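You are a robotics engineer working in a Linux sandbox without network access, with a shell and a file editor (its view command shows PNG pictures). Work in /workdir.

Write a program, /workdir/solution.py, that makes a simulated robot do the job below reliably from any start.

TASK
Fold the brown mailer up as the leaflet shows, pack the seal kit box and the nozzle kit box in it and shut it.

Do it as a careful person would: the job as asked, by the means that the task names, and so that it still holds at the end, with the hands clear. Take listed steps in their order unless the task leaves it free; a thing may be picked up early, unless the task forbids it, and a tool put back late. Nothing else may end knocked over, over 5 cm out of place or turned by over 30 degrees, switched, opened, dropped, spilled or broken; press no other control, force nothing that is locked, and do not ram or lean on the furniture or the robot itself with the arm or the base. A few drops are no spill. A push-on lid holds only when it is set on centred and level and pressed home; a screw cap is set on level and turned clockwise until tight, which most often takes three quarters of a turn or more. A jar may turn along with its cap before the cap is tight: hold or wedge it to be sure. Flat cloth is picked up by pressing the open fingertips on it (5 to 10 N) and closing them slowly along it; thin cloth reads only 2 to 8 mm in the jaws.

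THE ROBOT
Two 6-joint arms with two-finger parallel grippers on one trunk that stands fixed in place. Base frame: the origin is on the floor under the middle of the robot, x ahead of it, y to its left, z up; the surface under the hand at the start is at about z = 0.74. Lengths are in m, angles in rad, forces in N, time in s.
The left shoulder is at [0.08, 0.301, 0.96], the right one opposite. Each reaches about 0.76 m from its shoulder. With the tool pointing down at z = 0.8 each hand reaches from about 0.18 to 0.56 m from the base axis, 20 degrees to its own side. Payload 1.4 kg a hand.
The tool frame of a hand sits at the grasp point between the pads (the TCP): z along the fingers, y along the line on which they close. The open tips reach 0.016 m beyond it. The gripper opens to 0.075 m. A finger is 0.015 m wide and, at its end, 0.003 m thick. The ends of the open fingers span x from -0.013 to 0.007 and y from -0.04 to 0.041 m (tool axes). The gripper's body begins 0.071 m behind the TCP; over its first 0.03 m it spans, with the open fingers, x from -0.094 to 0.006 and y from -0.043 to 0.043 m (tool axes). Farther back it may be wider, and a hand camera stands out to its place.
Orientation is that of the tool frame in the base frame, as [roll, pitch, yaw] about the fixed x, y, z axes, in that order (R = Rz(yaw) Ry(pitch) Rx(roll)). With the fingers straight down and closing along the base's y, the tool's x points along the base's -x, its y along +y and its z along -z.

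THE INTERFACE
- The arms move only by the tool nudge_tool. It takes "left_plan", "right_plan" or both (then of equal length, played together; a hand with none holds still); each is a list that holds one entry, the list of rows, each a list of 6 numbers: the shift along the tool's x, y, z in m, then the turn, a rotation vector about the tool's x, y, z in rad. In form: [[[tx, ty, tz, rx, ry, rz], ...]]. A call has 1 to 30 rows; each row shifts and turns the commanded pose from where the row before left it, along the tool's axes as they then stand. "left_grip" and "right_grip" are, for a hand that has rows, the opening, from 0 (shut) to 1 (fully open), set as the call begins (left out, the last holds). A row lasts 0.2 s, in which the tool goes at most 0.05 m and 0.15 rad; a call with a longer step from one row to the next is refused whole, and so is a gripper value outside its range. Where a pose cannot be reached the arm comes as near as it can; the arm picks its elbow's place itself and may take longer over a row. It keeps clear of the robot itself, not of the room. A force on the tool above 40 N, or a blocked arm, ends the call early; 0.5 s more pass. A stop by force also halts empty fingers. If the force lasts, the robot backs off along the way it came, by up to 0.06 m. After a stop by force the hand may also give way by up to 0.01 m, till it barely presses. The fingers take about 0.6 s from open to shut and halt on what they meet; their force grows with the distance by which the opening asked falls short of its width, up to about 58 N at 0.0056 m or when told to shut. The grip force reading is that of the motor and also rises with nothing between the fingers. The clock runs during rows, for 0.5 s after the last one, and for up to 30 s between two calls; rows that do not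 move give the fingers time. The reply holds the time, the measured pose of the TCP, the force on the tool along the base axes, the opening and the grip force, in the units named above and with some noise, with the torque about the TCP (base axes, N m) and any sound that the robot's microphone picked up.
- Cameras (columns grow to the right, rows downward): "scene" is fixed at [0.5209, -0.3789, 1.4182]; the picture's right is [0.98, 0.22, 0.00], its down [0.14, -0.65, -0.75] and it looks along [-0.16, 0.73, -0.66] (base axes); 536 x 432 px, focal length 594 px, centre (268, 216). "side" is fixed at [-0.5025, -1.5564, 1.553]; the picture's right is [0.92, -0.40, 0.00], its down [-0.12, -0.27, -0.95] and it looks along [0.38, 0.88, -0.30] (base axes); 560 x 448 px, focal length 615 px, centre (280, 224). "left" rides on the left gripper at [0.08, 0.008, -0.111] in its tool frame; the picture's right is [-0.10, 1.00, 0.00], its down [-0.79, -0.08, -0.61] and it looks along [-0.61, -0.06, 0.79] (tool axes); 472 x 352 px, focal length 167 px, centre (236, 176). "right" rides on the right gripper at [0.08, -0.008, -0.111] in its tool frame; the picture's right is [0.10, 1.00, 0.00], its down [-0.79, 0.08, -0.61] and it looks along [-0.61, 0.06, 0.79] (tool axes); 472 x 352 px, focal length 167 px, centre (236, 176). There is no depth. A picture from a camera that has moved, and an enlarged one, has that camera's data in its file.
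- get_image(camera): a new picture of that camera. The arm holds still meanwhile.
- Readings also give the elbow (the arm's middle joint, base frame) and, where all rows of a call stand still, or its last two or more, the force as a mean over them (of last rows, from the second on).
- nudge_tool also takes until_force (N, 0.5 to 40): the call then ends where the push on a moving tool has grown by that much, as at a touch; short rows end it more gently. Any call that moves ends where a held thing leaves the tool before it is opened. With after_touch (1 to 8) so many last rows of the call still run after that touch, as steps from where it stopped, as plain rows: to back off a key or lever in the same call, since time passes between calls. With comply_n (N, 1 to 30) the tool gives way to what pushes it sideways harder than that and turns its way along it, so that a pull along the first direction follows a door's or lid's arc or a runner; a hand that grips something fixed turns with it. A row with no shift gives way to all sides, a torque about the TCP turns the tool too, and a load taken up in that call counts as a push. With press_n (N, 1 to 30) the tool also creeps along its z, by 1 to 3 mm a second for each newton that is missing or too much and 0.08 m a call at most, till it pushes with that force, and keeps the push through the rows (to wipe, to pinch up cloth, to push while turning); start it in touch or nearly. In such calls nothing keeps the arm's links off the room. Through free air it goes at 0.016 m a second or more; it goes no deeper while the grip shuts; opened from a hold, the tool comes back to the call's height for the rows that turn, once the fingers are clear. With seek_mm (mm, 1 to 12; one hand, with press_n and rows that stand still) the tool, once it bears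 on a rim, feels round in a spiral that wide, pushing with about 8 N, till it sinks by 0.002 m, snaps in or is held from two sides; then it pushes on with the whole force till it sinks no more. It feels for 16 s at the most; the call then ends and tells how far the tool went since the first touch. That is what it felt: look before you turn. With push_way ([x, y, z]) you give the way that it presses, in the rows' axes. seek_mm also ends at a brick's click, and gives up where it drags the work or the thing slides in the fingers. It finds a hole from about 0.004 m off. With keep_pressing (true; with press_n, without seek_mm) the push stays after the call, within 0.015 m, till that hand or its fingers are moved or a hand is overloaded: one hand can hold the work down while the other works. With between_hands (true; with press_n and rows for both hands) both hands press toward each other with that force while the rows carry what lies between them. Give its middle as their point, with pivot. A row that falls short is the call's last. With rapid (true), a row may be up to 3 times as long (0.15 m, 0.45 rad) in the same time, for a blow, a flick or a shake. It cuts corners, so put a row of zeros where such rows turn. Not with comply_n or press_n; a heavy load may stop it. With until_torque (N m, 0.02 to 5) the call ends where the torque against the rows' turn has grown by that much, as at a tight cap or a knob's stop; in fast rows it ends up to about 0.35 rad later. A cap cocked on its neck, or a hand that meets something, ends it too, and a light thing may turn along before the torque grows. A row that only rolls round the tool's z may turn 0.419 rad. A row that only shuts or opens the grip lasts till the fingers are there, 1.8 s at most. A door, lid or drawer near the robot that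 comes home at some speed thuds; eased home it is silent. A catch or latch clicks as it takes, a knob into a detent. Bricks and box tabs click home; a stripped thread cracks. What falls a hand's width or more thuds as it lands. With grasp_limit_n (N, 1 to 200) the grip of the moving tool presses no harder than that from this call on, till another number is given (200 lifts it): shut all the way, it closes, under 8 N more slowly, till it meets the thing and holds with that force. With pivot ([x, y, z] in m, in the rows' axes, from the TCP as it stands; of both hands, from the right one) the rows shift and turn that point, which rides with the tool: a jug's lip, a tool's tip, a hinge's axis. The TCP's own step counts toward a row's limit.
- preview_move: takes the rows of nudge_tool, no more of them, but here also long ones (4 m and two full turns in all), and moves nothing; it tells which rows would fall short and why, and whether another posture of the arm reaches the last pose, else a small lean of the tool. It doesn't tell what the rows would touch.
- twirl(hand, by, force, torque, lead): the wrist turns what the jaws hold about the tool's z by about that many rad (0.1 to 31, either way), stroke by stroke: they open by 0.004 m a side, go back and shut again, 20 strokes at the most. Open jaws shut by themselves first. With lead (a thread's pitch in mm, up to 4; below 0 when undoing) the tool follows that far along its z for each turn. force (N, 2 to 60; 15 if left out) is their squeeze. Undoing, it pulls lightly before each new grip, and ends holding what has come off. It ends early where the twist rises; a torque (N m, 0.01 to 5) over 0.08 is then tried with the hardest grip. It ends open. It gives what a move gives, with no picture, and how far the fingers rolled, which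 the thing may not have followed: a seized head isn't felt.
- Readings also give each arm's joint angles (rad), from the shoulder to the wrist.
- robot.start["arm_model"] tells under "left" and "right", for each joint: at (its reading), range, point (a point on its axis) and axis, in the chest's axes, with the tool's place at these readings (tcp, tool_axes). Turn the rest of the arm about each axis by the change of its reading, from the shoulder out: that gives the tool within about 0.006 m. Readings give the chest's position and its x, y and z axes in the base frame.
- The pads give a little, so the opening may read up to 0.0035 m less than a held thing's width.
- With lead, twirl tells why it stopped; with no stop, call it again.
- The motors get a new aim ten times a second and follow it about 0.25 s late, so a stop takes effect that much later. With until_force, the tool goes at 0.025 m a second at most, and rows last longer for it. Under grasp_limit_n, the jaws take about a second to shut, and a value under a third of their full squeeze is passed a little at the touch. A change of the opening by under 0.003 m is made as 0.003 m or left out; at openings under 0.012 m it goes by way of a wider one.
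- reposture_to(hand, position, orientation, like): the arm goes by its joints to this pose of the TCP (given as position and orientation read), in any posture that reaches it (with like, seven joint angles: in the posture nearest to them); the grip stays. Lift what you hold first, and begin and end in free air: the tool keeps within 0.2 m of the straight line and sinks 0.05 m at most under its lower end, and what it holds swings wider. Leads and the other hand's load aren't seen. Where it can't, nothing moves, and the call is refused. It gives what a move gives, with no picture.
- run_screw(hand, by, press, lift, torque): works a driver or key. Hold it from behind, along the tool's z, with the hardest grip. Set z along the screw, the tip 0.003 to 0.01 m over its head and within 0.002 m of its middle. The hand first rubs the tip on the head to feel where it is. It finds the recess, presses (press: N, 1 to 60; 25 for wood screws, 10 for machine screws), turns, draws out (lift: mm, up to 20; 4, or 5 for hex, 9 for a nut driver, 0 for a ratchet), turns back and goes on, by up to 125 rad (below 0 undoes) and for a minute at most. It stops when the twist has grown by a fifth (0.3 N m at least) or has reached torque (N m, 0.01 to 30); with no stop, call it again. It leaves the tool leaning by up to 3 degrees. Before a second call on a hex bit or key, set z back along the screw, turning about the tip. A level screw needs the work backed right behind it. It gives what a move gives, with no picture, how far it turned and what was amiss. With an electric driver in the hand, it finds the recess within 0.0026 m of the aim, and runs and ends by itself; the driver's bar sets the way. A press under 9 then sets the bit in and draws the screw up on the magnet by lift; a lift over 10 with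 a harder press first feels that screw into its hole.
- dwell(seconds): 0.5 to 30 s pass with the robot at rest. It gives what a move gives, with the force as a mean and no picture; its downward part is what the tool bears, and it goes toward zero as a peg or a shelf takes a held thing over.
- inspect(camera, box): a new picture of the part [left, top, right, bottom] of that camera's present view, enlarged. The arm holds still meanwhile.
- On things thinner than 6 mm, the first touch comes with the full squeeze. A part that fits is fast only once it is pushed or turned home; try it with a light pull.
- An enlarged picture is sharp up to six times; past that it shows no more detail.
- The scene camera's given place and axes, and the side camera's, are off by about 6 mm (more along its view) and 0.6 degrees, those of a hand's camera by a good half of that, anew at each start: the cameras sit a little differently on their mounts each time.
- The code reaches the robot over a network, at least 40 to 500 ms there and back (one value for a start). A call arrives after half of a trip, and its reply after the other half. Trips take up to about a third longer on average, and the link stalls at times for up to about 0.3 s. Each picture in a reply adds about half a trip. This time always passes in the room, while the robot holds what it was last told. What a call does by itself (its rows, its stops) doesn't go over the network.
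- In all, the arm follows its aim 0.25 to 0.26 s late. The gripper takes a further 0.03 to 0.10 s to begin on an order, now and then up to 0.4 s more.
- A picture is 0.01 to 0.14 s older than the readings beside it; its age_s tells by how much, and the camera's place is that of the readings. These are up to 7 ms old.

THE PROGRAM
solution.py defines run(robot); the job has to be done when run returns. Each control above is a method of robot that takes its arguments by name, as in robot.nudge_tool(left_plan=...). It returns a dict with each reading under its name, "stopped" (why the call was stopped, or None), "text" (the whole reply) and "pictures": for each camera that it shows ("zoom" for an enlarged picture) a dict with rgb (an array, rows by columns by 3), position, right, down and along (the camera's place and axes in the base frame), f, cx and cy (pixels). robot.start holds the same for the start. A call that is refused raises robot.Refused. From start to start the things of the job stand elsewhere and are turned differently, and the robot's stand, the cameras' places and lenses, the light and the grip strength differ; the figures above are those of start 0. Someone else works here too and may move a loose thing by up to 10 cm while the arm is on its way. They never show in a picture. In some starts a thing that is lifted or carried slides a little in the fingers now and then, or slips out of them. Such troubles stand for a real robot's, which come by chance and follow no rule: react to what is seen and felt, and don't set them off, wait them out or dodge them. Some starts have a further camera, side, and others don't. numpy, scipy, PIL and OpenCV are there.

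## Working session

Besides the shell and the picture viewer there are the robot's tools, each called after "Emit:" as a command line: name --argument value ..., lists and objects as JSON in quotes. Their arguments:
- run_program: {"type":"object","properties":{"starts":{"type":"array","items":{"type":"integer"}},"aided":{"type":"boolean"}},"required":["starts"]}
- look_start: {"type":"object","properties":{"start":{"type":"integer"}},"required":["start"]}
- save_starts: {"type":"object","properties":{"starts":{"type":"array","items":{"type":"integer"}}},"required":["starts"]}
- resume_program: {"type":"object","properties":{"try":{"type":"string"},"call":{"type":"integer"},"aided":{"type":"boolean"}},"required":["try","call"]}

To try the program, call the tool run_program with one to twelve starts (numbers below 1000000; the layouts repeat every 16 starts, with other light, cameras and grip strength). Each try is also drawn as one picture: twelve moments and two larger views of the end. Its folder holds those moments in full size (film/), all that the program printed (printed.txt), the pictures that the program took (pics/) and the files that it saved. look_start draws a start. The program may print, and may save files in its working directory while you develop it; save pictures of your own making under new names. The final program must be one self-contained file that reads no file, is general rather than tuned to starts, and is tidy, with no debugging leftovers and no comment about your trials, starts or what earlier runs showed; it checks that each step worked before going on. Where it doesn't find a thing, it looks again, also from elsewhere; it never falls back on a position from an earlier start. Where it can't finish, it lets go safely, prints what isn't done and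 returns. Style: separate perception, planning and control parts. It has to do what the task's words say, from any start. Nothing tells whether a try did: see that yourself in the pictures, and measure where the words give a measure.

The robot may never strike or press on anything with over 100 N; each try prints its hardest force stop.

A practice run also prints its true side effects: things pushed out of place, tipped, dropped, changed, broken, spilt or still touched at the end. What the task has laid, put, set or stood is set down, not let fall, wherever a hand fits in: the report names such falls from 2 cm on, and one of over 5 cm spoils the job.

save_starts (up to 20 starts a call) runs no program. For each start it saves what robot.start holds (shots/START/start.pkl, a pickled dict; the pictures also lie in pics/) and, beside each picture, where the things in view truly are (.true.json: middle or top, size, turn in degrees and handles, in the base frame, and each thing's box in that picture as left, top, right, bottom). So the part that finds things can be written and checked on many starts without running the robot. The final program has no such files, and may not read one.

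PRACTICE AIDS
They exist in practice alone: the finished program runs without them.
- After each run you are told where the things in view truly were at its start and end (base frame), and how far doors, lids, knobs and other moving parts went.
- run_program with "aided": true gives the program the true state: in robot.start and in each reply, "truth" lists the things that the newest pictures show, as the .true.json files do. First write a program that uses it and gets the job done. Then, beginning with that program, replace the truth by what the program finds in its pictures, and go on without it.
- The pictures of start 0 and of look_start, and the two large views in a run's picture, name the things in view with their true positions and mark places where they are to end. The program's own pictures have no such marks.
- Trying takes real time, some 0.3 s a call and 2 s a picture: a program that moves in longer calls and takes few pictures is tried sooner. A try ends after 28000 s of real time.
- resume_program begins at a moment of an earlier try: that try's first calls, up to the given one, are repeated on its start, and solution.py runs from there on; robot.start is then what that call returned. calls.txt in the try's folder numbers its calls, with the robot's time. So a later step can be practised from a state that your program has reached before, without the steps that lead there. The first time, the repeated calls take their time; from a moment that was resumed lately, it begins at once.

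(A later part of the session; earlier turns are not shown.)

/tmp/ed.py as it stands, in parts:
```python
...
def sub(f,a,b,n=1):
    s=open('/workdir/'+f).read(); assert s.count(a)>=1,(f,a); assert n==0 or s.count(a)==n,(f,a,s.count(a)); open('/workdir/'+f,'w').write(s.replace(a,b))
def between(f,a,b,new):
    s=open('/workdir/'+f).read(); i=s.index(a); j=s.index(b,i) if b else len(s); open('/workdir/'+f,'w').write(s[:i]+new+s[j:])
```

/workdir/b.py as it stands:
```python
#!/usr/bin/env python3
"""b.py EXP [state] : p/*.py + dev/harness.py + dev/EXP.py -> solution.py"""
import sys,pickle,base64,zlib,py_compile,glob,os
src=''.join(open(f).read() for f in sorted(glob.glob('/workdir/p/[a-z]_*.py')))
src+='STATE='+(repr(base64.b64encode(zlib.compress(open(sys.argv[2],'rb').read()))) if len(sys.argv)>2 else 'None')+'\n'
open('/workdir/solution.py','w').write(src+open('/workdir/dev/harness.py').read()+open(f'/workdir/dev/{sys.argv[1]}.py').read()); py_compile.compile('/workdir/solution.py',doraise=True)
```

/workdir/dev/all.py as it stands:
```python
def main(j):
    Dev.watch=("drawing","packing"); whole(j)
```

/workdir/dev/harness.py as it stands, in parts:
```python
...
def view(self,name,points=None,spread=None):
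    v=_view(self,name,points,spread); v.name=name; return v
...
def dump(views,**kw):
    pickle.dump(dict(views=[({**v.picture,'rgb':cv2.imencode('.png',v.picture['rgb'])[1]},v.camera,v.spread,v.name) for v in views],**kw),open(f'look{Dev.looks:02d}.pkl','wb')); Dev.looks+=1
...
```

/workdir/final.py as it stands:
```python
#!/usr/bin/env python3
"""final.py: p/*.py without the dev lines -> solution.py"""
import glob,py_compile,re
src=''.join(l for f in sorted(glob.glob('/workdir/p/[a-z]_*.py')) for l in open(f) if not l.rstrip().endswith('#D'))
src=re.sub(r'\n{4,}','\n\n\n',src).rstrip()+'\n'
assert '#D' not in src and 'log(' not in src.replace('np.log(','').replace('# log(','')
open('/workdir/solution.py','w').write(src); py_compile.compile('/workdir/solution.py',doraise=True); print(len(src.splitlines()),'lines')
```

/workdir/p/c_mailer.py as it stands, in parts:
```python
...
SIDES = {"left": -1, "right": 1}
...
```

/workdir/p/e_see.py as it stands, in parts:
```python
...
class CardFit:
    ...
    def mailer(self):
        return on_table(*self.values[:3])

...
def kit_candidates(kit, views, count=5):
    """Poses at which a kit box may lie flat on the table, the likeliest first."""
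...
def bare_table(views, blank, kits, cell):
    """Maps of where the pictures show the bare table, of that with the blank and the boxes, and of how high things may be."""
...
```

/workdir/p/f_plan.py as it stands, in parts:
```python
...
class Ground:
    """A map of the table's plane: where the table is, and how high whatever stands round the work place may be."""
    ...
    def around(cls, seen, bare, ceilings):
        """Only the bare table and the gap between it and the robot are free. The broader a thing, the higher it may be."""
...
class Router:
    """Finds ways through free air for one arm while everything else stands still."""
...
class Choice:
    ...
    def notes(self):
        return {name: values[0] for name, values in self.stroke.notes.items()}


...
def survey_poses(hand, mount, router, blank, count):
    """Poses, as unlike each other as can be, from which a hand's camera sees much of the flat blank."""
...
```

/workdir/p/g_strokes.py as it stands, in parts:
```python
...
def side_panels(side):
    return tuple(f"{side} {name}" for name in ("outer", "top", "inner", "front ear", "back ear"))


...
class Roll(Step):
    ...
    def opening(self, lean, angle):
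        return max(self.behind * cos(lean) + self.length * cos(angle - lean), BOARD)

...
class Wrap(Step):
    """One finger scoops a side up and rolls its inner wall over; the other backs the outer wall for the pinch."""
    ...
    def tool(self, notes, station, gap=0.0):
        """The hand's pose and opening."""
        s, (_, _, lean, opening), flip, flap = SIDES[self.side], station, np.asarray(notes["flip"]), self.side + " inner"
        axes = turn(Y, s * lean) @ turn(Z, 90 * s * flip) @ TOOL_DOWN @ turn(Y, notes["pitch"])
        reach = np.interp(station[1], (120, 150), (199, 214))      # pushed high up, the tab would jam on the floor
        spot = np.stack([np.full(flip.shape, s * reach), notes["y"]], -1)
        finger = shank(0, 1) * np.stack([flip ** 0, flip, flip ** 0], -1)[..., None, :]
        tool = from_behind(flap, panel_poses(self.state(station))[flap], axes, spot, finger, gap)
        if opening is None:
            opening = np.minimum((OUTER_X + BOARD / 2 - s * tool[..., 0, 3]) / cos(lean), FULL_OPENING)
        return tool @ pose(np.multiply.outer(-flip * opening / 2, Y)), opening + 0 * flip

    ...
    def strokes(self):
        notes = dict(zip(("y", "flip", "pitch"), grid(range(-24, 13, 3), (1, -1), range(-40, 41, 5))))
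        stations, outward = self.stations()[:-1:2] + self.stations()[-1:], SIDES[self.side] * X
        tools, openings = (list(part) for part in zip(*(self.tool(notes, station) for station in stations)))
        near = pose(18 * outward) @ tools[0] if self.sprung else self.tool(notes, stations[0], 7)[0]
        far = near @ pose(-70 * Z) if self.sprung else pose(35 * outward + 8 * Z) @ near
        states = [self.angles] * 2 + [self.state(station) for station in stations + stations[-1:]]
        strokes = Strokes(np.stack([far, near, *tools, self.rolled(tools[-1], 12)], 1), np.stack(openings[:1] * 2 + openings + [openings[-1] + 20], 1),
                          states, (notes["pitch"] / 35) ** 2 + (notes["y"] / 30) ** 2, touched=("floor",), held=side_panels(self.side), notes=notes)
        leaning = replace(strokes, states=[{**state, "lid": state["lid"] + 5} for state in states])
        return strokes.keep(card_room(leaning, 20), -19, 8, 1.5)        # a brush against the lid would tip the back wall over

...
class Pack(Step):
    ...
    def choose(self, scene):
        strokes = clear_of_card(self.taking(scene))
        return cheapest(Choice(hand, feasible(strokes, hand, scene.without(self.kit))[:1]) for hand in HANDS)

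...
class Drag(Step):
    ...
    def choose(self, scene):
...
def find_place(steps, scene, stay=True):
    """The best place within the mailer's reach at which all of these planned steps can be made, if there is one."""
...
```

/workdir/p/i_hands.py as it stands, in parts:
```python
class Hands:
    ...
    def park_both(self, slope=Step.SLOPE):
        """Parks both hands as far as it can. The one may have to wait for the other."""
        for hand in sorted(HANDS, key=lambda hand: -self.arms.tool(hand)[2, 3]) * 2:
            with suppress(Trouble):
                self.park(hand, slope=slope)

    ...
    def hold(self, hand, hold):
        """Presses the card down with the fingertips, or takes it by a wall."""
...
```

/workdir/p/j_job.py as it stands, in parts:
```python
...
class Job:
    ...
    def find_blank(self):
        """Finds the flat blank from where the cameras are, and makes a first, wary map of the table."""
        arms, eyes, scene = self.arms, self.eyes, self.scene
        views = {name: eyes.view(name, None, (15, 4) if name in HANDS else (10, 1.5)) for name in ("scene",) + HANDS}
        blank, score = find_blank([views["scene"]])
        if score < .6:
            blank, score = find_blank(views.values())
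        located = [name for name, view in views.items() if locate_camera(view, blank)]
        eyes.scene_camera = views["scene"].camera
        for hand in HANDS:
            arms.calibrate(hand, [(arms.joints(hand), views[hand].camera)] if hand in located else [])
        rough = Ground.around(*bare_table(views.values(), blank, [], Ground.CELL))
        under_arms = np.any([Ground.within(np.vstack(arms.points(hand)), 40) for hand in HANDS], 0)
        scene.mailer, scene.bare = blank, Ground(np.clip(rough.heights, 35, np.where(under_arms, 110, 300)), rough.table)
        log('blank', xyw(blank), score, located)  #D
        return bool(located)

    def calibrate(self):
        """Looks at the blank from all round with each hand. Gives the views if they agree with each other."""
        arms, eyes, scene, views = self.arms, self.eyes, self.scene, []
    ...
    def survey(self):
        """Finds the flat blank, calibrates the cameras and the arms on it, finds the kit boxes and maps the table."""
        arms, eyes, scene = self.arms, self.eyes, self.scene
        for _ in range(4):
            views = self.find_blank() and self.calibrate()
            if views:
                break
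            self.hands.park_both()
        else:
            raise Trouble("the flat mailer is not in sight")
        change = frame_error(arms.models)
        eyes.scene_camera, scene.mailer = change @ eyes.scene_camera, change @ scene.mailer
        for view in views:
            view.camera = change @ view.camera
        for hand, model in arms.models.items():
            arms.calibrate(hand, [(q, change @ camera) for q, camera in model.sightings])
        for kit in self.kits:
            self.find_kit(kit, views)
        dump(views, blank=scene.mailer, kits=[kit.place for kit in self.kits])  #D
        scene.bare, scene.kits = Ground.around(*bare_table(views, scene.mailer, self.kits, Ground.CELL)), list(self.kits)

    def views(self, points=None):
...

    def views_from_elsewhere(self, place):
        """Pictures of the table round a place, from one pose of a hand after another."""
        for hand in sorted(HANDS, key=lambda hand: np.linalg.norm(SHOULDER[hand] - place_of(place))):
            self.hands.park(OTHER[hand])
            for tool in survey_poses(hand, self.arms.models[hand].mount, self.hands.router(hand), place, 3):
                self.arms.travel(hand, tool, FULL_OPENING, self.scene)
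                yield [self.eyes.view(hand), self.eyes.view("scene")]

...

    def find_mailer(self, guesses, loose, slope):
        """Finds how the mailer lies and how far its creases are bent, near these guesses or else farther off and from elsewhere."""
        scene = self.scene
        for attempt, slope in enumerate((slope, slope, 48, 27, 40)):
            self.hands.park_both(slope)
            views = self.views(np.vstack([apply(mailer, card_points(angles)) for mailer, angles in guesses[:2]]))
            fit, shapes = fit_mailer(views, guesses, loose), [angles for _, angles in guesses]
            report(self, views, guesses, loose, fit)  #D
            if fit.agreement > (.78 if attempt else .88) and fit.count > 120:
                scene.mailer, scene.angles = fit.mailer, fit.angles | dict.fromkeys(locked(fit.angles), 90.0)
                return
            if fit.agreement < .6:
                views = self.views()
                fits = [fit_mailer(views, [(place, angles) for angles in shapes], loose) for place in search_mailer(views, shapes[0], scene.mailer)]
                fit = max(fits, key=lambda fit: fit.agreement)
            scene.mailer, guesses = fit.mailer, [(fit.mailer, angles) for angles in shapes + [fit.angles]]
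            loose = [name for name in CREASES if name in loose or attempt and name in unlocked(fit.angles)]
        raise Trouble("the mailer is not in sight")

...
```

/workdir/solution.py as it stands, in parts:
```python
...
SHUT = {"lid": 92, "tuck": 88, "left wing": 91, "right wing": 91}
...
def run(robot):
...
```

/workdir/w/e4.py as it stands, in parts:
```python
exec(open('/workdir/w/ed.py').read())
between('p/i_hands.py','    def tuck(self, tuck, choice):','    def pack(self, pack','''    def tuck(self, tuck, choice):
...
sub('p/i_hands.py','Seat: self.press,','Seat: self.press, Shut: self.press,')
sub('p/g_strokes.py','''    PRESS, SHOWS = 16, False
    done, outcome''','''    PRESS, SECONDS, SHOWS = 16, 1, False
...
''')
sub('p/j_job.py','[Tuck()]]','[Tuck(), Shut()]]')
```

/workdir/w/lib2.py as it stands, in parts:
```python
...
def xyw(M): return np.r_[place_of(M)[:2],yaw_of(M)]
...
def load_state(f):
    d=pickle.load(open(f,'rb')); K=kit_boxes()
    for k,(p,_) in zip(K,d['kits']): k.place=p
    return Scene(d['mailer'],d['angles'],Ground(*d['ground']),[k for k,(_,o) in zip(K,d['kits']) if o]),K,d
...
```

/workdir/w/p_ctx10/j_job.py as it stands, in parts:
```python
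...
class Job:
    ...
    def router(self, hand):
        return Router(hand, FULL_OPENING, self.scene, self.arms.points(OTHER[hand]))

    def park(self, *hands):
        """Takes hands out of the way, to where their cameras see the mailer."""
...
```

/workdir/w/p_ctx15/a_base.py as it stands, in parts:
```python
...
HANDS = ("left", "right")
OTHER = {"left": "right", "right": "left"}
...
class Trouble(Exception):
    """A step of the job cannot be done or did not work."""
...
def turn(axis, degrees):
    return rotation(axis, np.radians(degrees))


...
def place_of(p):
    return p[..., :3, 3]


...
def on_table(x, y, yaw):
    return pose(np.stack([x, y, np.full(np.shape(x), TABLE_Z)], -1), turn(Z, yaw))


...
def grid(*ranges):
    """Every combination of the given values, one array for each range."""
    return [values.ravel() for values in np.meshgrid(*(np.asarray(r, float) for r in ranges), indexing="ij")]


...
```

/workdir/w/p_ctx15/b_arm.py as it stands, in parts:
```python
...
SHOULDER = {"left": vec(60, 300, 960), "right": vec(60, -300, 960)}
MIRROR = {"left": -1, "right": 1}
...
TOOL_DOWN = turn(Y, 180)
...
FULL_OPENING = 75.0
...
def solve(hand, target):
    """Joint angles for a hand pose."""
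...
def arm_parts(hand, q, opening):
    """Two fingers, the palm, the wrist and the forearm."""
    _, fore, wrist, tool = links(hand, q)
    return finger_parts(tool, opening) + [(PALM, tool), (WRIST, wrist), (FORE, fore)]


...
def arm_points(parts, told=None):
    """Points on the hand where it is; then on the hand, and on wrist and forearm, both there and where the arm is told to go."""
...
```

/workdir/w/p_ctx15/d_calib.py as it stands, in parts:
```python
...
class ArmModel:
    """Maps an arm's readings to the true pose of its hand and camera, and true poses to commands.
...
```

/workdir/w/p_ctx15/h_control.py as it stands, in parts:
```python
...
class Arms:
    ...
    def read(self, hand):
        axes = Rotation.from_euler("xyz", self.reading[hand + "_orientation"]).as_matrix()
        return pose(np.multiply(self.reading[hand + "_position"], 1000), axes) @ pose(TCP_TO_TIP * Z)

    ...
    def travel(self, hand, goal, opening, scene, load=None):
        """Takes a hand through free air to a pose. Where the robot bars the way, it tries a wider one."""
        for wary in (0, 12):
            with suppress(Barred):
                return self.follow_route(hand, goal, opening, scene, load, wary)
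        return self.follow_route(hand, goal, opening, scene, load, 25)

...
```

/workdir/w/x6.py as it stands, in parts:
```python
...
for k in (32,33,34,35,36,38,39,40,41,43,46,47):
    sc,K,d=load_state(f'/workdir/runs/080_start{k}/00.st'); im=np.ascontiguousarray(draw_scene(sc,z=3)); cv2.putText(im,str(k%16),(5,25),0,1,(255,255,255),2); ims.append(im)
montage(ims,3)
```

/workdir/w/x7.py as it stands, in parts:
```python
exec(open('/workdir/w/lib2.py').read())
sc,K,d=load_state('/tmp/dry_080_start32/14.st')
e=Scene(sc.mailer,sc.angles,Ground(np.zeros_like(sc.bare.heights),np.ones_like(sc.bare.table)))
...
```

```bash
cd /workdir; cat > /tmp/e.py <<'E'
exec(open('/workdir/w/ed.py').read())
sub('p/g_strokes.py','''        """The hand's pose and opening."""
        s, (_, _, lean, opening), flip, flap = SIDES[self.side], station, np.asarray(notes["flip"]), self.side + " inner"
        axes = turn(Y, s * lean) @ turn(Z, 90 * s * flip) @ TOOL_DOWN @ turn(Y, notes["pitch"])
        reach = np.interp(station[1], (120, 150), (199, 214))      # pushed high up, the tab would jam on the floor
        spot = np.stack([np.full(flip.shape, s * reach), notes["y"]], -1)
''','''        """The hand's pose and opening. Where room is short it begins steeply, close to the card's edge."""
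        s, (outer, fold, lean, opening), flip, flap = SIDES[self.side], station, np.asarray(notes["flip"]), self.side + " inner"
        steep = notes["steep"] * np.interp(outer, (25, 88), (1, 0))
        axes = turn(Y, s * (lean - 18 * steep)) @ turn(Z, 90 * s * flip) @ TOOL_DOWN @ turn(Y, notes["pitch"] * (1 - steep))
        reach = np.interp(fold, (120, 150), (199, 214)) + 8 * steep        # pushed high up, the tab would jam on the floor
        spot = np.stack([s * reach, notes["y"]], -1)
''')
sub('p/g_strokes.py','''zip(("y", "flip", "pitch"), grid(range(-24, 13, 3), (1, -1), range(-40, 41, 5))))''','''zip(("y", "flip", "pitch", "steep"), grid(range(-24, 13, 3), (1, -1), range(-40, 41, 5), (0, 1))))''')
sub('p/g_strokes.py','''                          states, (notes["pitch"] / 35) ** 2 + (notes["y"] / 30) ** 2, touched=("floor",), held=side_panels(self.side), notes=notes)''','''                          states, (notes["pitch"] / 35) ** 2 + (notes["y"] / 30) ** 2 + notes["steep"],
                          touched=("floor",), held=side_panels(self.side), notes=notes)''')
sub('p/j_job.py','''        for kit in self.kits:
            self.find_kit(kit, views)
        dump(views, blank=scene.mailer, kits=[kit.place for kit in self.kits])  #D
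        scene.bare, scene.kits = Ground.around(*bare_table(views, scene.mailer, self.kits, Ground.CELL)), list(self.kits)
''','''        for hand in HANDS:
            scene.bare = Ground.around(*bare_table(views, scene.mailer, [], Ground.CELL))
            with suppress(Trouble):
                views += self.views_round(hand, on_table(300, scene.mailer[1, 3] - MIRROR[hand] * 400, 180), 4)
        self.hands.park_both()
        for kit in self.kits:
            self.find_kit(kit, views)
        dump(views, blank=scene.mailer, kits=[kit.place for kit in self.kits])  #D
        scene.bare, scene.kits = Ground.around(*bare_table(views, scene.mailer, self.kits, Ground.CELL)), list(self.kits)
''')
between('p/j_job.py','''    def views_from_elsewhere(self, place):''','''    def find_mailer''','''    def views_round(self, hand, place, count):
        """Pictures of the table round a place, from one pose of a hand after another."""
        self.hands.park(OTHER[hand])
        for tool in survey_poses(hand, self.arms.models[hand].mount, self.hands.router(hand), place, count):
            self.arms.travel(hand, tool, FULL_OPENING, self.scene)
            yield self.eyes.view(hand)

    def find_kit(self, kit, views):
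        """Finds a kit box on the table, in these pictures or else from elsewhere."""
        def found(views):
            return any(self.spot(kit, place) for place in kit_candidates(kit, views))

        if found(views):
            return
        place = self.scene.mailer if kit.place is None else kit.place
        for hand in sorted(HANDS, key=lambda hand: np.linalg.norm(SHOULDER[hand] - place_of(place))):
            with suppress(Trouble):
                if any(found([view, self.eyes.view("scene")]) for view in self.views_round(hand, place, 3)):
                    return
        raise Trouble(f"the {kit.name} is not in sight")

''')
E
python3 /tmp/e.py; cat > w/x4.py <<'E'
exec(open('/workdir/w/lib2.py').read())
sc,K,d=load_state('/tmp/dry_080_start32/14.st')
W=Wrap('right',angles=sc.angles); S,H=W.options; print(len(S))
for i in (S.notes['steep']==0).argmax(),(S.notes['steep']==1).argmax():
    print(place_of(S.tools[i]).T)
p=find_place([W],sc); print(None if p is None else xyw(p))
if p is not None: c=W.choose(replace(sc,mailer=p)); print(c.hand,c.notes,place_of(c.hold.tools[0,0]))
for k in (32,33,34,36,38,40,41,46,47):
    sc,K,d=load_state(f'/workdir/runs/080_start{k}/00.st')
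    for h in HANDS:
        m=ArmModel(h,None); m.__dict__.update(d['models'][h]); o=OTHER[h]
        other=arm_points(arm_parts(o,solve(o,d['last'][o]['tool']),75.))
        try: T=survey_poses(h,m.mount,Router(h,75.,sc,other),on_table(300, sc.mailer[1, 3] - MIRROR[h] * 400, 180),4); print(k,h,[tuple(np.round(place_of(t@m.mount)).astype(int).tolist()) for t in T],[round(float(np.degrees(np.arctan2((t@m.mount)[1,2],(t@m.mount)[0,2])))) for t in T])
        except Trouble as e: print(k,e)
E
python3 w/x4.py
```

```text
22
[[235.88 200.88 199.07 169.01 117.92  84.71  77.66  64.95  67.08  70.52  78.25  84.65  96.36]
 [-24.   -24.   -24.   -24.   -24.   -24.   -24.   -24.   -24.   -24.   -24.   -24.   -24.  ]
 [ 17.1    9.1   15.87  77.55 108.48 102.77  68.74  48.09  34.01  13.76   9.44   8.8    9.01]]
[[244.61 209.61 207.8  174.81 118.11  84.71  77.66  64.95  67.08  70.52  78.25  84.65  96.36]
 [-24.   -24.   -24.   -24.   -24.   -24.   -24.   -24.   -24.   -24.   -24.   -24.   -24.  ]
 [ 15.41   7.41  14.17  79.38 109.92 102.77  68.74  48.09  34.01  13.76   9.44   8.8    9.01]]
   places 4090 436 tried 13 rough 4.993001365403689 best 7.462622067395184 rolling in the right side wall
[340. 220. -80.]
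right {'y': -9.0, 'flip': 1.0, 'pitch': -25.0, 'steep': 1.0} [-58.   -53.21  40.56]
32 left [(346, 218, 1035), (164, 705, 951), (476, 636, 967), (260, 255, 848)] [157, -25, -128, 72]
32 right [(318, 116, 1045), (228, -330, 981), (347, 9, 991), (130, 18, 943)] [30, 71, -43, -19]
33 left [(311, -46, 1026), (392, 544, 934), (205, 375, 1060), (263, 105, 966)] [126, -70, 39, 72]
33 right [(365, -37, 977), (146, -477, 1015), (182, -504, 1041), (313, -211, 871)] [-111, 23, -19, -82]
34 left [(287, 95, 1026), (164, 655, 951), (476, 586, 966), (260, 206, 849)] [121, -24, -129, 72]
34 right [(229, -443, 939), (265, 0, 962), (430, -174, 1069), (164, -101, 933)] [73, 4, -67, -32]
36 left [(164, 727, 951), (475, 658, 966), (347, 210, 1021), (260, 277, 848)] [-24, -129, 144, 72]
36 right [(328, -310, 874), (258, 37, 982), (349, 33, 991), (165, -30, 934)] [80, 23, -43, -32]
38 left [(292, 224, 1039), (266, 404, 871), (124, 43, 944), (482, 70, 989)] [-88, -86, 16, 108]
38 right [(332, -167, 1035), (505, -524, 960), (175, -614, 1010), (315, -308, 871)] [-130, -142, -23, -82]
40 left [(311, -48, 1026), (392, 542, 934), (205, 373, 1061), (263, 103, 966)] [126, -69, 39, 72]
40 right [(512, -442, 974), (151, -585, 969), (365, -40, 978), (314, -213, 871)] [121, 42, -111, -82]
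41 left [(312, -66, 1026), (192, 499, 934), (420, 359, 957), (263, 85, 966)] [126, -49, -143, 72]
41 right [(241, -446, 986), (151, -602, 969), (506, -126, 969), (249, -173, 850)] [-57, 42, -129, -72]
46 left [(329, 267, 1047), (250, 485, 861), (252, 219, 969), (216, -71, 888)] [-92, -61, 82, 32]
46 right [(529, -306, 921), (151, -627, 969), (261, -180, 1060), (249, -197, 849)] [-162, 42, -111, -72]
47 left [(329, 270, 1049), (248, 489, 861), (252, 219, 971), (214, -71, 888)] [-92, -61, 82, 32]
47 right [(492, -519, 936), (179, -522, 999), (175, -561, 1010), (248, -195, 850)] [179, 28, -23, -72]
```

```bash
cd /workdir; echo 'def main(j):
    Dev.watch=("drawing",); whole(j)' > dev/all.py; ./b.py all
```

```text
(no output)
```

Emit:
run_program --starts '[48,49,50,51,52,54,55,58,60,61,62,63]' --aided true

```text
start 48: the program ran to its end; ended at 1430 s after 700 calls; force stops 0; side effects: none; picture: runs/087_start48/film.png
truly, at the start (base frame, m): brown mailer middle [0.406, 0.284, 0.741], turned -25.0 degrees; seal kit box middle [0.231, 0.576, 0.75], turned 82.0 degrees; brown mailer inside top [0.408, 0.288, 0.743], turned -25.0 degrees; nozzle kit box middle [0.239, 0.028, 0.75], turned 35.0 degrees; brown mailer left wall top middle [0.266, 0.349, 0.741], turned to -0.0 degrees (shut 90.0, open 0.0); brown mailer left outer wall middle [0.297, 0.334, 0.741], turned to -0.0 degrees (shut 90.0, open 0.0); port cap middle [0.322, -0.073, 0.751], turned -90.0 degrees; brown mailer left inner wall middle [0.235, 0.363, 0.741], turned to -0.0 degrees (shut 90.0, open 0.0); brown mailer left back ear middle [0.343, 0.403, 0.741], turned to 0.0 degrees (shut 90.0, open 0.0); brown mailer left front ear middle [0.274, 0.255, 0.741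], turned to -0.0 degrees (shut 90.0, open 0.0); inlet valve middle [0.39, -0.083, 0.753], turned -90.0 degrees; port cap middle [0.322, -0.135, 0.751], turned -90.0 degrees; brown mailer front wall middle [0.372, 0.209, 0.741], turned to 0.0 degrees (shut 90.0, open 0.0); brown mailer back wall middle [0.441, 0.359, 0.741], turned to -0.0 degrees (shut 90.0, open 0.0); brown mailer left lid wing middle [0.384, 0.475, 0.741], turned to 0.0 degrees (shut 90.0, open 0.0); inlet valve middle [0.45, -0.083, 0.753], turned -65.0 degrees
truly, at the end (base frame, m): brown mailer middle [0.327, 0.161, 0.741], turned -31.0 degrees; seal kit box middle [0.269, 0.576, 0.75], turned 83.0 degrees; brown mailer inside top [0.329, 0.164, 0.743], turned -31.0 degrees; nozzle kit box middle [0.239, 0.028, 0.75], turned 35.0 degrees; port cap middle [0.322, -0.197, 0.751], turned -90.0 degrees; port cap middle [0.322, -0.259, 0.751], turned -90.0 degrees; port cap middle [0.322, -0.135, 0.751], turned -90.0 degrees; port cap middle [0.322, -0.321, 0.751], turned -90.0 degrees; port cap middle [0.322, -0.073, 0.751], turned -90.0 degrees; inlet valve middle [0.39, -0.083, 0.753], turned -90.0 degrees; brown mailer left lid wing middle [0.265, 0.253, 0.854], turned to 0.3 degrees (shut 90.0, open 0.0); inlet valve middle [0.45, -0.083, 0.753], turned -65.0 degrees; port cap middle [0.322, -0.383, 0.751], turned -90.0 degrees; outlet valve middle [0.39, -0.373, 0.753], turned -90.0 degrees; outlet valve middle [0.45, -0.373, 0.753], turned -65.0 degrees; inlet valve middle [0.51, -0.083, 0.753], turned -40.0 degrees
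truly, parts that move: brown mailer left wall top turns from 90 (shut) to 0 (open) degrees: -0 at the start, -0 to 98.5 on the way, 92.3 at the end; brown mailer left outer wall turns from 90 (shut) to 0 (open) degrees: -0 at the start, -0.1 to 90.5 on the way, 89.6 at the end; brown mailer left inner wall turns from 90 (shut) to 0 (open) degrees: -0 at the start, -0 to 104.2 on the way, 87 at the end; brown mailer left back ear turns from 90 (shut) to 0 (open) degrees: 0 at the start, -9.7 to 151.7 on the way, 89.4 at the end; brown mailer left front ear turns from 90 (shut) to 0 (open) degrees: -0 at the start, -25 to 159.7 on the way, 89.5 at the end; brown mailer front wall turns from 90 (shut) to 0 (open) degrees: 0 at the start, 0 to 147.1 on the way, 90.1 at the end; brown mailer back wall turns from 90 (shut) to 0 (open) degrees: -0 at the start, -0 to 145.8 on the way, 89.5 at the end; brown mailer left lid wing turns from 90 (shut) to 0 (open) degrees: 0 at the start, 0 to 0.6 on the way, 0.3 at the end
raising the front flap: the front flap did not come up
raising the tuck flap: the tuck flap did not come up
packing the seal kit box: there is no room for it
packing the seal kit box: there is no room for it
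packing the seal kit box: there is no room for it
packing the seal kit box: there is no room for it
packing the seal kit box: there is no room for it
packing the seal kit box: there is no room for it
packing the seal kit box: there is no room for it
packing the seal kit box: there is no room for it

start 49: the program ran to its end; ended at 1763 s after 804 calls; force stops 1, the hardest at 40 N; side effects: none; picture: runs/087_start49/film.png
truly, at the start (base frame, m): brown mailer middle [0.417, -0.062, 0.741], turned -164.0 degrees; seal kit box middle [0.714, 0.062, 0.75], turned -158.0 degrees; brown mailer inside top [0.419, -0.066, 0.743], turned -164.0 degrees; nozzle kit box middle [0.309, -0.303, 0.75], turned -53.0 degrees; brown mailer right lid wing middle [0.367, -0.248, 0.741], turned to 0.0 degrees (shut 90.0, open 0.0); brown mailer lid middle [0.463, -0.22, 0.741], turned to -0.0 degrees (shut 90.0, open 0.0); brown mailer tuck flap middle [0.485, -0.295, 0.741], turned to -0.0 degrees (shut 90.0, open 0.0); brown mailer right back ear middle [0.337, -0.171, 0.741], turned to 0.0 degrees (shut 90.0, open 0.0); inlet valve middle [0.26, -0.377, 0.753], turned -110.0 degrees; inlet valve middle [0.302, -0.419, 0.753], turned -85.0 degrees; brown mailer back wall middle [0.441, -0.142, 0.741], turned to -0.0 degrees (shut 90.0, open 0.0); inlet valve middle [0.217, -0.334, 0.753], turned -135.0 degrees; port cap middle [0.176, -0.279, 0.751], turned -135.0 degrees; brown mailer right outer wall middle [0.302, -0.096, 0.741], turned to -0.0 degrees (shut 90.0, open 0.0); brown mailer left lid wing middle [0.559, -0.192, 0.741], turned to 0.0 degrees (shut 90.0, open 0.0); brown mailer right wall top middle [0.269, -0.106, 0.741], turned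 to -0.0 degrees (shut 90.0, open 0.0)
truly, at the end (base frame, m): brown mailer middle [0.338, -0.045, 0.741], turned -53.0 degrees; seal kit box middle [0.329, -0.045, 0.753], turned 126.0 degrees; brown mailer inside top [0.341, -0.043, 0.743], turned -53.0 degrees; nozzle kit box middle [0.33, -0.045, 0.773], turned -54.0 degrees; inlet valve middle [0.302, -0.419, 0.753], turned -85.0 degrees; inlet valve middle [0.26, -0.377, 0.753], turned -110.0 degrees; inlet valve middle [0.217, -0.334, 0.753], turned -135.0 degrees; port cap middle [0.176, -0.279, 0.751], turned -135.0 degrees; leaflet middle [0.375, -0.627, 0.873], turned -135.0 degrees; outlet valve middle [0.097, -0.624, 0.753], turned -85.0 degrees; outlet valve middle [0.054, -0.582, 0.753], turned -110.0 degrees; brown mailer left back ear middle [0.31, 0.04, 0.771], turned to 89.5 degrees (shut 90.0, open 0.0); brown mailer right wall top middle [0.389, -0.114, 0.804], turned to 90.7 degrees (shut 90.0, open 0.0); brown mailer right outer wall middle [0.391, -0.116, 0.773], turned to 89.6 degrees (shut 90.0, open 0.0); brown mailer right inner wall middle [0.387, -0.111, 0.774], turned to 88.6 degrees (shut 90.0, open 0.0); brown mailer right lid wing middle [0.384, -0.105, 0.779], turned to 95.3 degrees (shut 90.0, open 0.0)
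truly, parts that move: brown mailer right lid wing turns from 90 (shut) to 0 (open) degrees: 0 at the start, 0 to 159.5 on the way, 95.3 at the end; brown mailer lid turns from 90 (shut) to 0 (open) degrees: -0 at the start, -0.1 to 91.5 on the way, 91.5 at the end; brown mailer tuck flap turns from 90 (shut) to 0 (open) degrees: -0 at the start, -36.3 to 142.2 on the way, 88.1 at the end; brown mailer right back ear turns from 90 (shut) to 0 (open) degrees: 0 at the start, -25.5 to 147.1 on the way, 89.4 at the end; brown mailer back wall turns from 90 (shut) to 0 (open) degrees: -0 at the start, -0.1 to 147 on the way, 91.2 at the end; brown mailer right outer wall turns from 90 (shut) to 0 (open) degrees: -0 at the start, -0 to 90.4 on the way, 89.6 at the end; brown mailer left lid wing turns from 90 (shut) to 0 (open) degrees: 0 at the start, 0 to 146.2 on the way, 89 at the end; brown mailer right wall top turns from 90 (shut) to 0 (open) degrees: -0 at the start, -0.1 to 98.8 on the way, 90.7 at the end
raising the front flap: the front flap did not come up
raising the front flap: the front flap did not come up
drawing the seal kit box nearer: a move ended early: stopped in row 5 (left hand): the force on the tool passed its limit at 40 N (the readings are from after the stop); the commanded pose is now the measured one

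start 50: the program ran to its end; ended at 1063 s after 522 calls; force stops 0; side effects: spares mailer is still touched; picture: runs/087_start50/film.png
truly, at the start (base frame, m): brown mailer middle [0.31, 0.203, 0.741], turned -176.0 degrees; seal kit box middle [0.425, 0.413, 0.75], turned 139.0 degrees; brown mailer inside top [0.31, 0.199, 0.743], turned -176.0 degrees; nozzle kit box middle [0.364, -0.089, 0.75], turned 3.0 degrees; brown mailer right lid wing middle [0.222, 0.032, 0.741], turned to 0.0 degrees (shut 90.0, open 0.0); brown mailer lid middle [0.322, 0.039, 0.741], turned to -0.0 degrees (shut 90.0, open 0.0); brown mailer tuck flap middle [0.327, -0.038, 0.741], turned to -0.0 degrees (shut 90.0, open 0.0); brown mailer front wall middle [0.303, 0.286, 0.741], turned to 0.0 degrees (shut 90.0, open 0.0); brown mailer right front ear middle [0.196, 0.276, 0.741], turned to -0.0 degrees (shut 90.0, open 0.0); brown mailer right back ear middle [0.208, 0.114, 0.741], turned to 0.0 degrees (shut 90.0, open 0.0); brown mailer back wall middle [0.316, 0.12, 0.741], turned to -0.0 degrees (shut 90.0, open 0.0); brown mailer left lid wing middle [0.422, 0.047, 0.741], turned to 0.0 degrees (shut 90.0, open 0.0); brown mailer left front ear middle [0.411, 0.292, 0.741], turned to -0.0 degrees (shut 90.0, open 0.0); brown mailer right outer wall middle [0.19, 0.194, 0.741], turned to -0.0 degrees (shut 90.0, open 0.0); port cap middle [0.322, -0.173, 0.751], turned -90.0 degrees; brown mailer left back ear middle [0.423, 0.13, 0.741], turned to 0.0 degrees (shut 90.0, open 0.0)
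truly, at the end (base frame, m): brown mailer middle [0.356, 0.187, 0.741], turned -83.0 degrees; seal kit box middle [0.422, 0.415, 0.75], turned 137.0 degrees; brown mailer inside top [0.36, 0.188, 0.743], turned -83.0 degrees; nozzle kit box middle [0.369, -0.099, 0.75], turned 10.0 degrees; brown mailer left outer wall middle [0.345, 0.275, 0.773], turned to 89.6 degrees (shut 90.0, open 0.0); brown mailer left front ear middle [0.315, 0.268, 0.772], turned to 89.4 degrees (shut 90.0, open 0.0); brown mailer left inner wall middle [0.345, 0.268, 0.775], turned to 99.8 degrees (shut 90.0, open 0.0); brown mailer left wall top middle [0.345, 0.272, 0.805], turned to 79.4 degrees (shut 90.0, open 0.0); brown mailer left back ear middle [0.376, 0.276, 0.773], turned to 89.4 degrees (shut 90.0, open 0.0); brown mailer front wall middle [0.303, 0.181, 0.773], turned to 87.5 degrees (shut 90.0, open 0.0); brown mailer back wall middle [0.409, 0.194, 0.773], turned to 85.7 degrees (shut 90.0, open 0.0); brown mailer left lid wing middle [0.399, 0.294, 0.854], turned to 0.7 degrees (shut 90.0, open 0.0); brown mailer lid middle [0.412, 0.195, 0.854], turned to 3.8 degrees (shut 90.0, open 0.0); brown mailer right front ear middle [0.337, 0.099, 0.773], turned to 90.0 degrees (shut 90.0, open 0.0); brown mailer right back ear middle [0.397, 0.108, 0.773], turned to 91.1 degrees (shut 90.0, open 0.0); brown mailer tuck flap middle [0.413, 0.195, 0.932], turned to -0.3 degrees (shut 90.0, open 0.0)
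truly, parts that move: brown mailer right lid wing turns from 90 (shut) to 0 (open) degrees: 0 at the start, 0 to 0.7 on the way, 0.5 at the end; brown mailer lid turns from 90 (shut) to 0 (open) degrees: -0 at the start, -0.1 to 16.2 on the way, 3.8 at the end; brown mailer tuck flap turns from 90 (shut) to 0 (open) degrees: -0 at the start, -36.1 to 135.7 on the way, -0.3 at the end; brown mailer front wall turns from 90 (shut) to 0 (open) degrees: 0 at the start, 0 to 147.5 on the way, 87.5 at the end; brown mailer right front ear turns from 90 (shut) to 0 (open) degrees: -0 at the start, -26.2 to 154.2 on the way, 90 at the end; brown mailer right back ear turns from 90 (shut) to 0 (open) degrees: 0 at the start, -22.3 to 154.2 on the way, 91.1 at the end; brown mailer back wall turns from 90 (shut) to 0 (open) degrees: -0 at the start, -0.1 to 146.1 on the way, 85.7 at the end; brown mailer left lid wing turns from 90 (shut) to 0 (open) degrees: 0 at the start, 0 to 0.9 on the way, 0.7 at the end
raising the tuck flap: the tuck flap did not come up
rolling in the left side wall: an arm could not follow its way

start 51: the program ran to its end; ended at 2023 s after 1072 calls; force stops 0; side effects: none; picture: runs/087_start51/film.png
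truly, at the start (base frame, m): brown mailer middle [0.388, -0.091, 0.741], turned -163.0 degrees; seal kit box middle [0.685, 0.045, 0.75], turned 174.0 degrees; brown mailer inside top [0.389, -0.095, 0.743], turned -163.0 degrees; nozzle kit box middle [0.235, -0.327, 0.75], turned 177.0 degrees; brown mailer right lid wing middle [0.342, -0.277, 0.741], turned to 0.0 degrees (shut 90.0, open 0.0); brown mailer right back ear middle [0.31, -0.201, 0.741], turned to 0.0 degrees (shut 90.0, open 0.0); brown mailer right outer wall middle [0.274, -0.126, 0.741], turned to -0.0 degrees (shut 90.0, open 0.0); brown mailer lid middle [0.437, -0.248, 0.741], turned to -0.0 degrees (shut 90.0, open 0.0); brown mailer back wall middle [0.413, -0.17, 0.741], turned to -0.0 degrees (shut 90.0, open 0.0); brown mailer right wall top middle [0.24, -0.137, 0.741], turned to -0.0 degrees (shut 90.0, open 0.0); brown mailer right inner wall middle [0.208, -0.147, 0.741], turned to -0.0 degrees (shut 90.0, open 0.0); brown mailer tuck flap middle [0.46, -0.322, 0.741], turned to -0.0 degrees (shut 90.0, open 0.0); brown mailer right front ear middle [0.261, -0.045, 0.741], turned to -0.0 degrees (shut 90.0, open 0.0); brown mailer left lid wing middle [0.533, -0.218, 0.741], turned to 0.0 degrees (shut 90.0, open 0.0); inlet valve middle [0.189, -0.448, 0.753], turned -110.0 degrees; brown mailer left back ear middle [0.515, -0.137, 0.741], turned to 0.0 degrees (shut 90.0, open 0.0)
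truly, at the end (base frame, m): brown mailer middle [0.341, -0.061, 0.741], turned -61.0 degrees; seal kit box middle [0.339, -0.06, 0.753], turned 119.0 degrees; brown mailer inside top [0.345, -0.059, 0.743], turned -61.0 degrees; nozzle kit box middle [0.235, -0.327, 0.75], turned 177.0 degrees; leaflet middle [0.682, -0.343, 0.873], turned -134.0 degrees; brown mailer right lid wing middle [0.435, -0.124, 0.854], turned to 0.4 degrees (shut 90.0, open 0.0); brown mailer left lid wing middle [0.338, 0.051, 0.854], turned to 0.3 degrees (shut 90.0, open 0.0); inlet valve middle [0.231, -0.49, 0.753], turned -85.0 degrees; brown mailer right wall top middle [0.383, -0.136, 0.805], turned to 87.0 degrees (shut 90.0, open 0.0); inlet valve middle [0.189, -0.448, 0.753], turned -110.0 degrees; brown mailer right outer wall middle [0.384, -0.139, 0.773], turned to 89.6 degrees (shut 90.0, open 0.0); brown mailer right inner wall middle [0.381, -0.133, 0.774], turned to 92.4 degrees (shut 90.0, open 0.0); leaflet middle [0.305, -0.698, 0.873], turned -135.0 degrees; brown mailer tuck flap middle [0.385, -0.037, 0.932], turned to 2.0 degrees (shut 90.0, open 0.0); brown mailer left wall top middle [0.3, 0.013, 0.805], turned to 90.0 degrees (shut 90.0, open 0.0); brown mailer left back ear middle [0.326, 0.027, 0.772], turned to 89.4 degrees (shut 90.0, open 0.0)
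truly, parts that move: brown mailer right lid wing turns from 90 (shut) to 0 (open) degrees: 0 at the start, 0 to 0.7 on the way, 0.4 at the end; brown mailer right back ear turns from 90 (shut) to 0 (open) degrees: 0 at the start, -21.7 to 153.4 on the way, 89.4 at the end; brown mailer right outer wall turns from 90 (shut) to 0 (open) degrees: -0 at the start, -0.1 to 90.4 on the way, 89.6 at the end; brown mailer lid turns from 90 (shut) to 0 (open) degrees: -0 at the start, -0.1 to 16 on the way, 1.6 at the end; brown mailer back wall turns from 90 (shut) to 0 (open) degrees: -0 at the start, -0.1 to 145.6 on the way, 89.1 at the end; brown mailer right wall top turns from 90 (shut) to 0 (open) degrees: -0 at the start, -0.1 to 99.5 on the way, 87 at the end; brown mailer right inner wall turns from 90 (shut) to 0 (open) degrees: -0 at the start, -0 to 106.7 on the way, 92.4 at the end; brown mailer tuck flap turns from 90 (shut) to 0 (open) degrees: -0 at the start, -37.4 to 139.2 on the way, 2 at the end
raising the front flap: the front flap did not come up
raising the tuck flap: the tuck flap did not come up
raising the tuck flap: the tuck flap did not come up
raising the tuck flap: the tuck flap did not come up
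drawing the seal kit box nearer: a move ended early: stopped in row 10 (right hand): the arm was blocked (hand on something outside); the commanded pose is now the measured one
drawing the seal kit box nearer: the seal kit box has been moved
drawing the seal kit box nearer: the seal kit box has been moved
drawing the seal kit box nearer: the seal kit box has been moved

start 52: the program ran to its end; ended at 1612 s after 788 calls; force stops 0; side effects: none; picture: runs/087_start52/film.png
truly, at the start (base frame, m): brown mailer middle [0.352, 0.315, 0.741], turned -125.0 degrees; seal kit box middle [0.584, 0.561, 0.75], turned 178.0 degrees; brown mailer inside top [0.355, 0.312, 0.743], turned -125.0 degrees; nozzle kit box middle [0.484, 0.04, 0.75], turned -52.0 degrees; port cap middle [0.372, -0.321, 0.751], turned -90.0 degrees; port cap middle [0.372, -0.383, 0.751], turned -90.0 degrees; port cap middle [0.372, -0.259, 0.751], turned -90.0 degrees; outlet valve middle [0.44, -0.373, 0.753], turned -90.0 degrees; port cap middle [0.372, -0.197, 0.751], turned -90.0 degrees; outlet valve middle [0.5, -0.373, 0.753], turned -65.0 degrees; port cap middle [0.372, -0.135, 0.751], turned -90.0 degrees; outlet valve middle [0.56, -0.373, 0.753], turned -40.0 degrees; brown mailer left front ear middle [0.346, 0.449, 0.741], turned to -0.0 degrees (shut 90.0, open 0.0); brown mailer front wall middle [0.284, 0.362, 0.741], turned to 0.0 degrees (shut 90.0, open 0.0); port cap middle [0.372, -0.073, 0.751], turned -90.0 degrees; inlet valve middle [0.44, -0.083, 0.753], turned -90.0 degrees
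truly, at the end (base frame, m): brown mailer middle [0.413, 0.172, 0.741], turned -95.0 degrees; seal kit box middle [0.487, 0.52, 0.75], turned 177.0 degrees; brown mailer inside top [0.417, 0.172, 0.743], turned -95.0 degrees; nozzle kit box middle [0.492, 0.039, 0.75], turned -57.0 degrees; port cap middle [0.372, -0.197, 0.751], turned -90.0 degrees; port cap middle [0.372, -0.135, 0.751], turned -90.0 degrees; port cap middle [0.372, -0.259, 0.751], turned -90.0 degrees; port cap middle [0.372, -0.073, 0.751], turned -90.0 degrees; port cap middle [0.372, -0.321, 0.751], turned -90.0 degrees; inlet valve middle [0.44, -0.083, 0.753], turned -90.0 degrees; port cap middle [0.372, -0.383, 0.751], turned -90.0 degrees; inlet valve middle [0.5, -0.083, 0.753], turned -65.0 degrees; outlet valve middle [0.44, -0.373, 0.753], turned -90.0 degrees; brown mailer left lid wing middle [0.468, 0.268, 0.854], turned to -0.0 degrees (shut 90.0, open 0.0); brown mailer right lid wing middle [0.449, 0.068, 0.854], turned to -0.6 degrees (shut 90.0, open 0.0); brown mailer left wall top middle [0.421, 0.257, 0.805], turned to 88.6 degrees (shut 90.0, open 0.0)
truly, parts that move: brown mailer left front ear turns from 90 (shut) to 0 (open) degrees: -0 at the start, -18 to 162 on the way, 89.4 at the end; brown mailer front wall turns from 90 (shut) to 0 (open) degrees: 0 at the start, 0 to 144.6 on the way, 89.3 at the end; brown mailer right lid wing turns from 90 (shut) to 0 (open) degrees: 0 at the start, -0.7 to 12.3 on the way, -0.6 at the end; brown mailer right back ear turns from 90 (shut) to 0 (open) degrees: 0 at the start, -8.2 to 151 on the way, 89.5 at the end; brown mailer right inner wall turns from 90 (shut) to 0 (open) degrees: -0 at the start, -0 to 109.9 on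 the way, 84.8 at the end; brown mailer right front ear turns from 90 (shut) to 0 (open) degrees: -0 at the start, -18 to 149.1 on the way, 89.4 at the end; brown mailer left outer wall turns from 90 (shut) to 0 (open) degrees: -0 at the start, -0.1 to 90.6 on the way, 89.6 at the end; brown mailer left wall top turns from 90 (shut) to 0 (open) degrees: -0 at the start, -0.1 to 91.3 on the way, 88.6 at the end
raising the front flap: the front flap did not come up
raising the tuck flap: the tuck flap did not come up
raising the tuck flap: the tuck flap did not come up
raising the tuck flap: the tuck flap did not come up
rolling in the right side wall: the wall is not in the left hand
rolling in the right side wall: the wall is not in the left hand
packing the seal kit box: there is no room for it
packing the seal kit box: there is no room for it
packing the seal kit box: there is no room for it
packing the seal kit box: there is no room for it
packing the seal kit box: there is no room for it
packing the seal kit box: there is no room for it
packing the seal kit box: there is no room for it
packing the seal kit box: there is no room for it
packing the seal kit box: there is no room for it

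start 54: the program ran to its end; ended at 1332 s after 684 calls; force stops 1, the hardest at 40 N; side effects: none; picture: runs/087_start54/film.png
truly, at the start (base frame, m): brown mailer middle [0.46, -0.192, 0.741], turned -107.0 degrees; seal kit box middle [0.728, -0.09, 0.75], turned 170.0 degrees; brown mailer inside top [0.464, -0.193, 0.743], turned -107.0 degrees; nozzle kit box middle [0.366, -0.459, 0.75], turned 64.0 degrees; brown mailer left front ear middle [0.413, -0.066, 0.741], turned to -0.0 degrees (shut 90.0, open 0.0); brown mailer front wall middle [0.381, -0.168, 0.741], turned to 0.0 degrees (shut 90.0, open 0.0); port cap middle [0.212, -0.456, 0.751], turned -135.0 degrees; brown mailer right front ear middle [0.351, -0.272, 0.741], turned to -0.0 degrees (shut 90.0, open 0.0); inlet valve middle [0.253, -0.511, 0.753], turned -135.0 degrees; brown mailer right inner wall middle [0.406, -0.373, 0.741], turned to -0.0 degrees (shut 90.0, open 0.0); brown mailer left outer wall middle [0.495, -0.077, 0.741], turned to -0.0 degrees (shut 90.0, open 0.0); brown mailer right wall top middle [0.416, -0.34, 0.741], turned to -0.0 degrees (shut 90.0, open 0.0); port cap middle [0.168, -0.5, 0.751], turned -135.0 degrees; brown mailer left wall top middle [0.505, -0.044, 0.741], turned to -0.0 degrees (shut 90.0, open 0.0); brown mailer right outer wall middle [0.426, -0.307, 0.741], turned to -0.0 degrees (shut 90.0, open 0.0); brown mailer left inner wall middle [0.514, -0.011, 0.741], turned to -0.0 degrees (shut 90.0, open 0.0)
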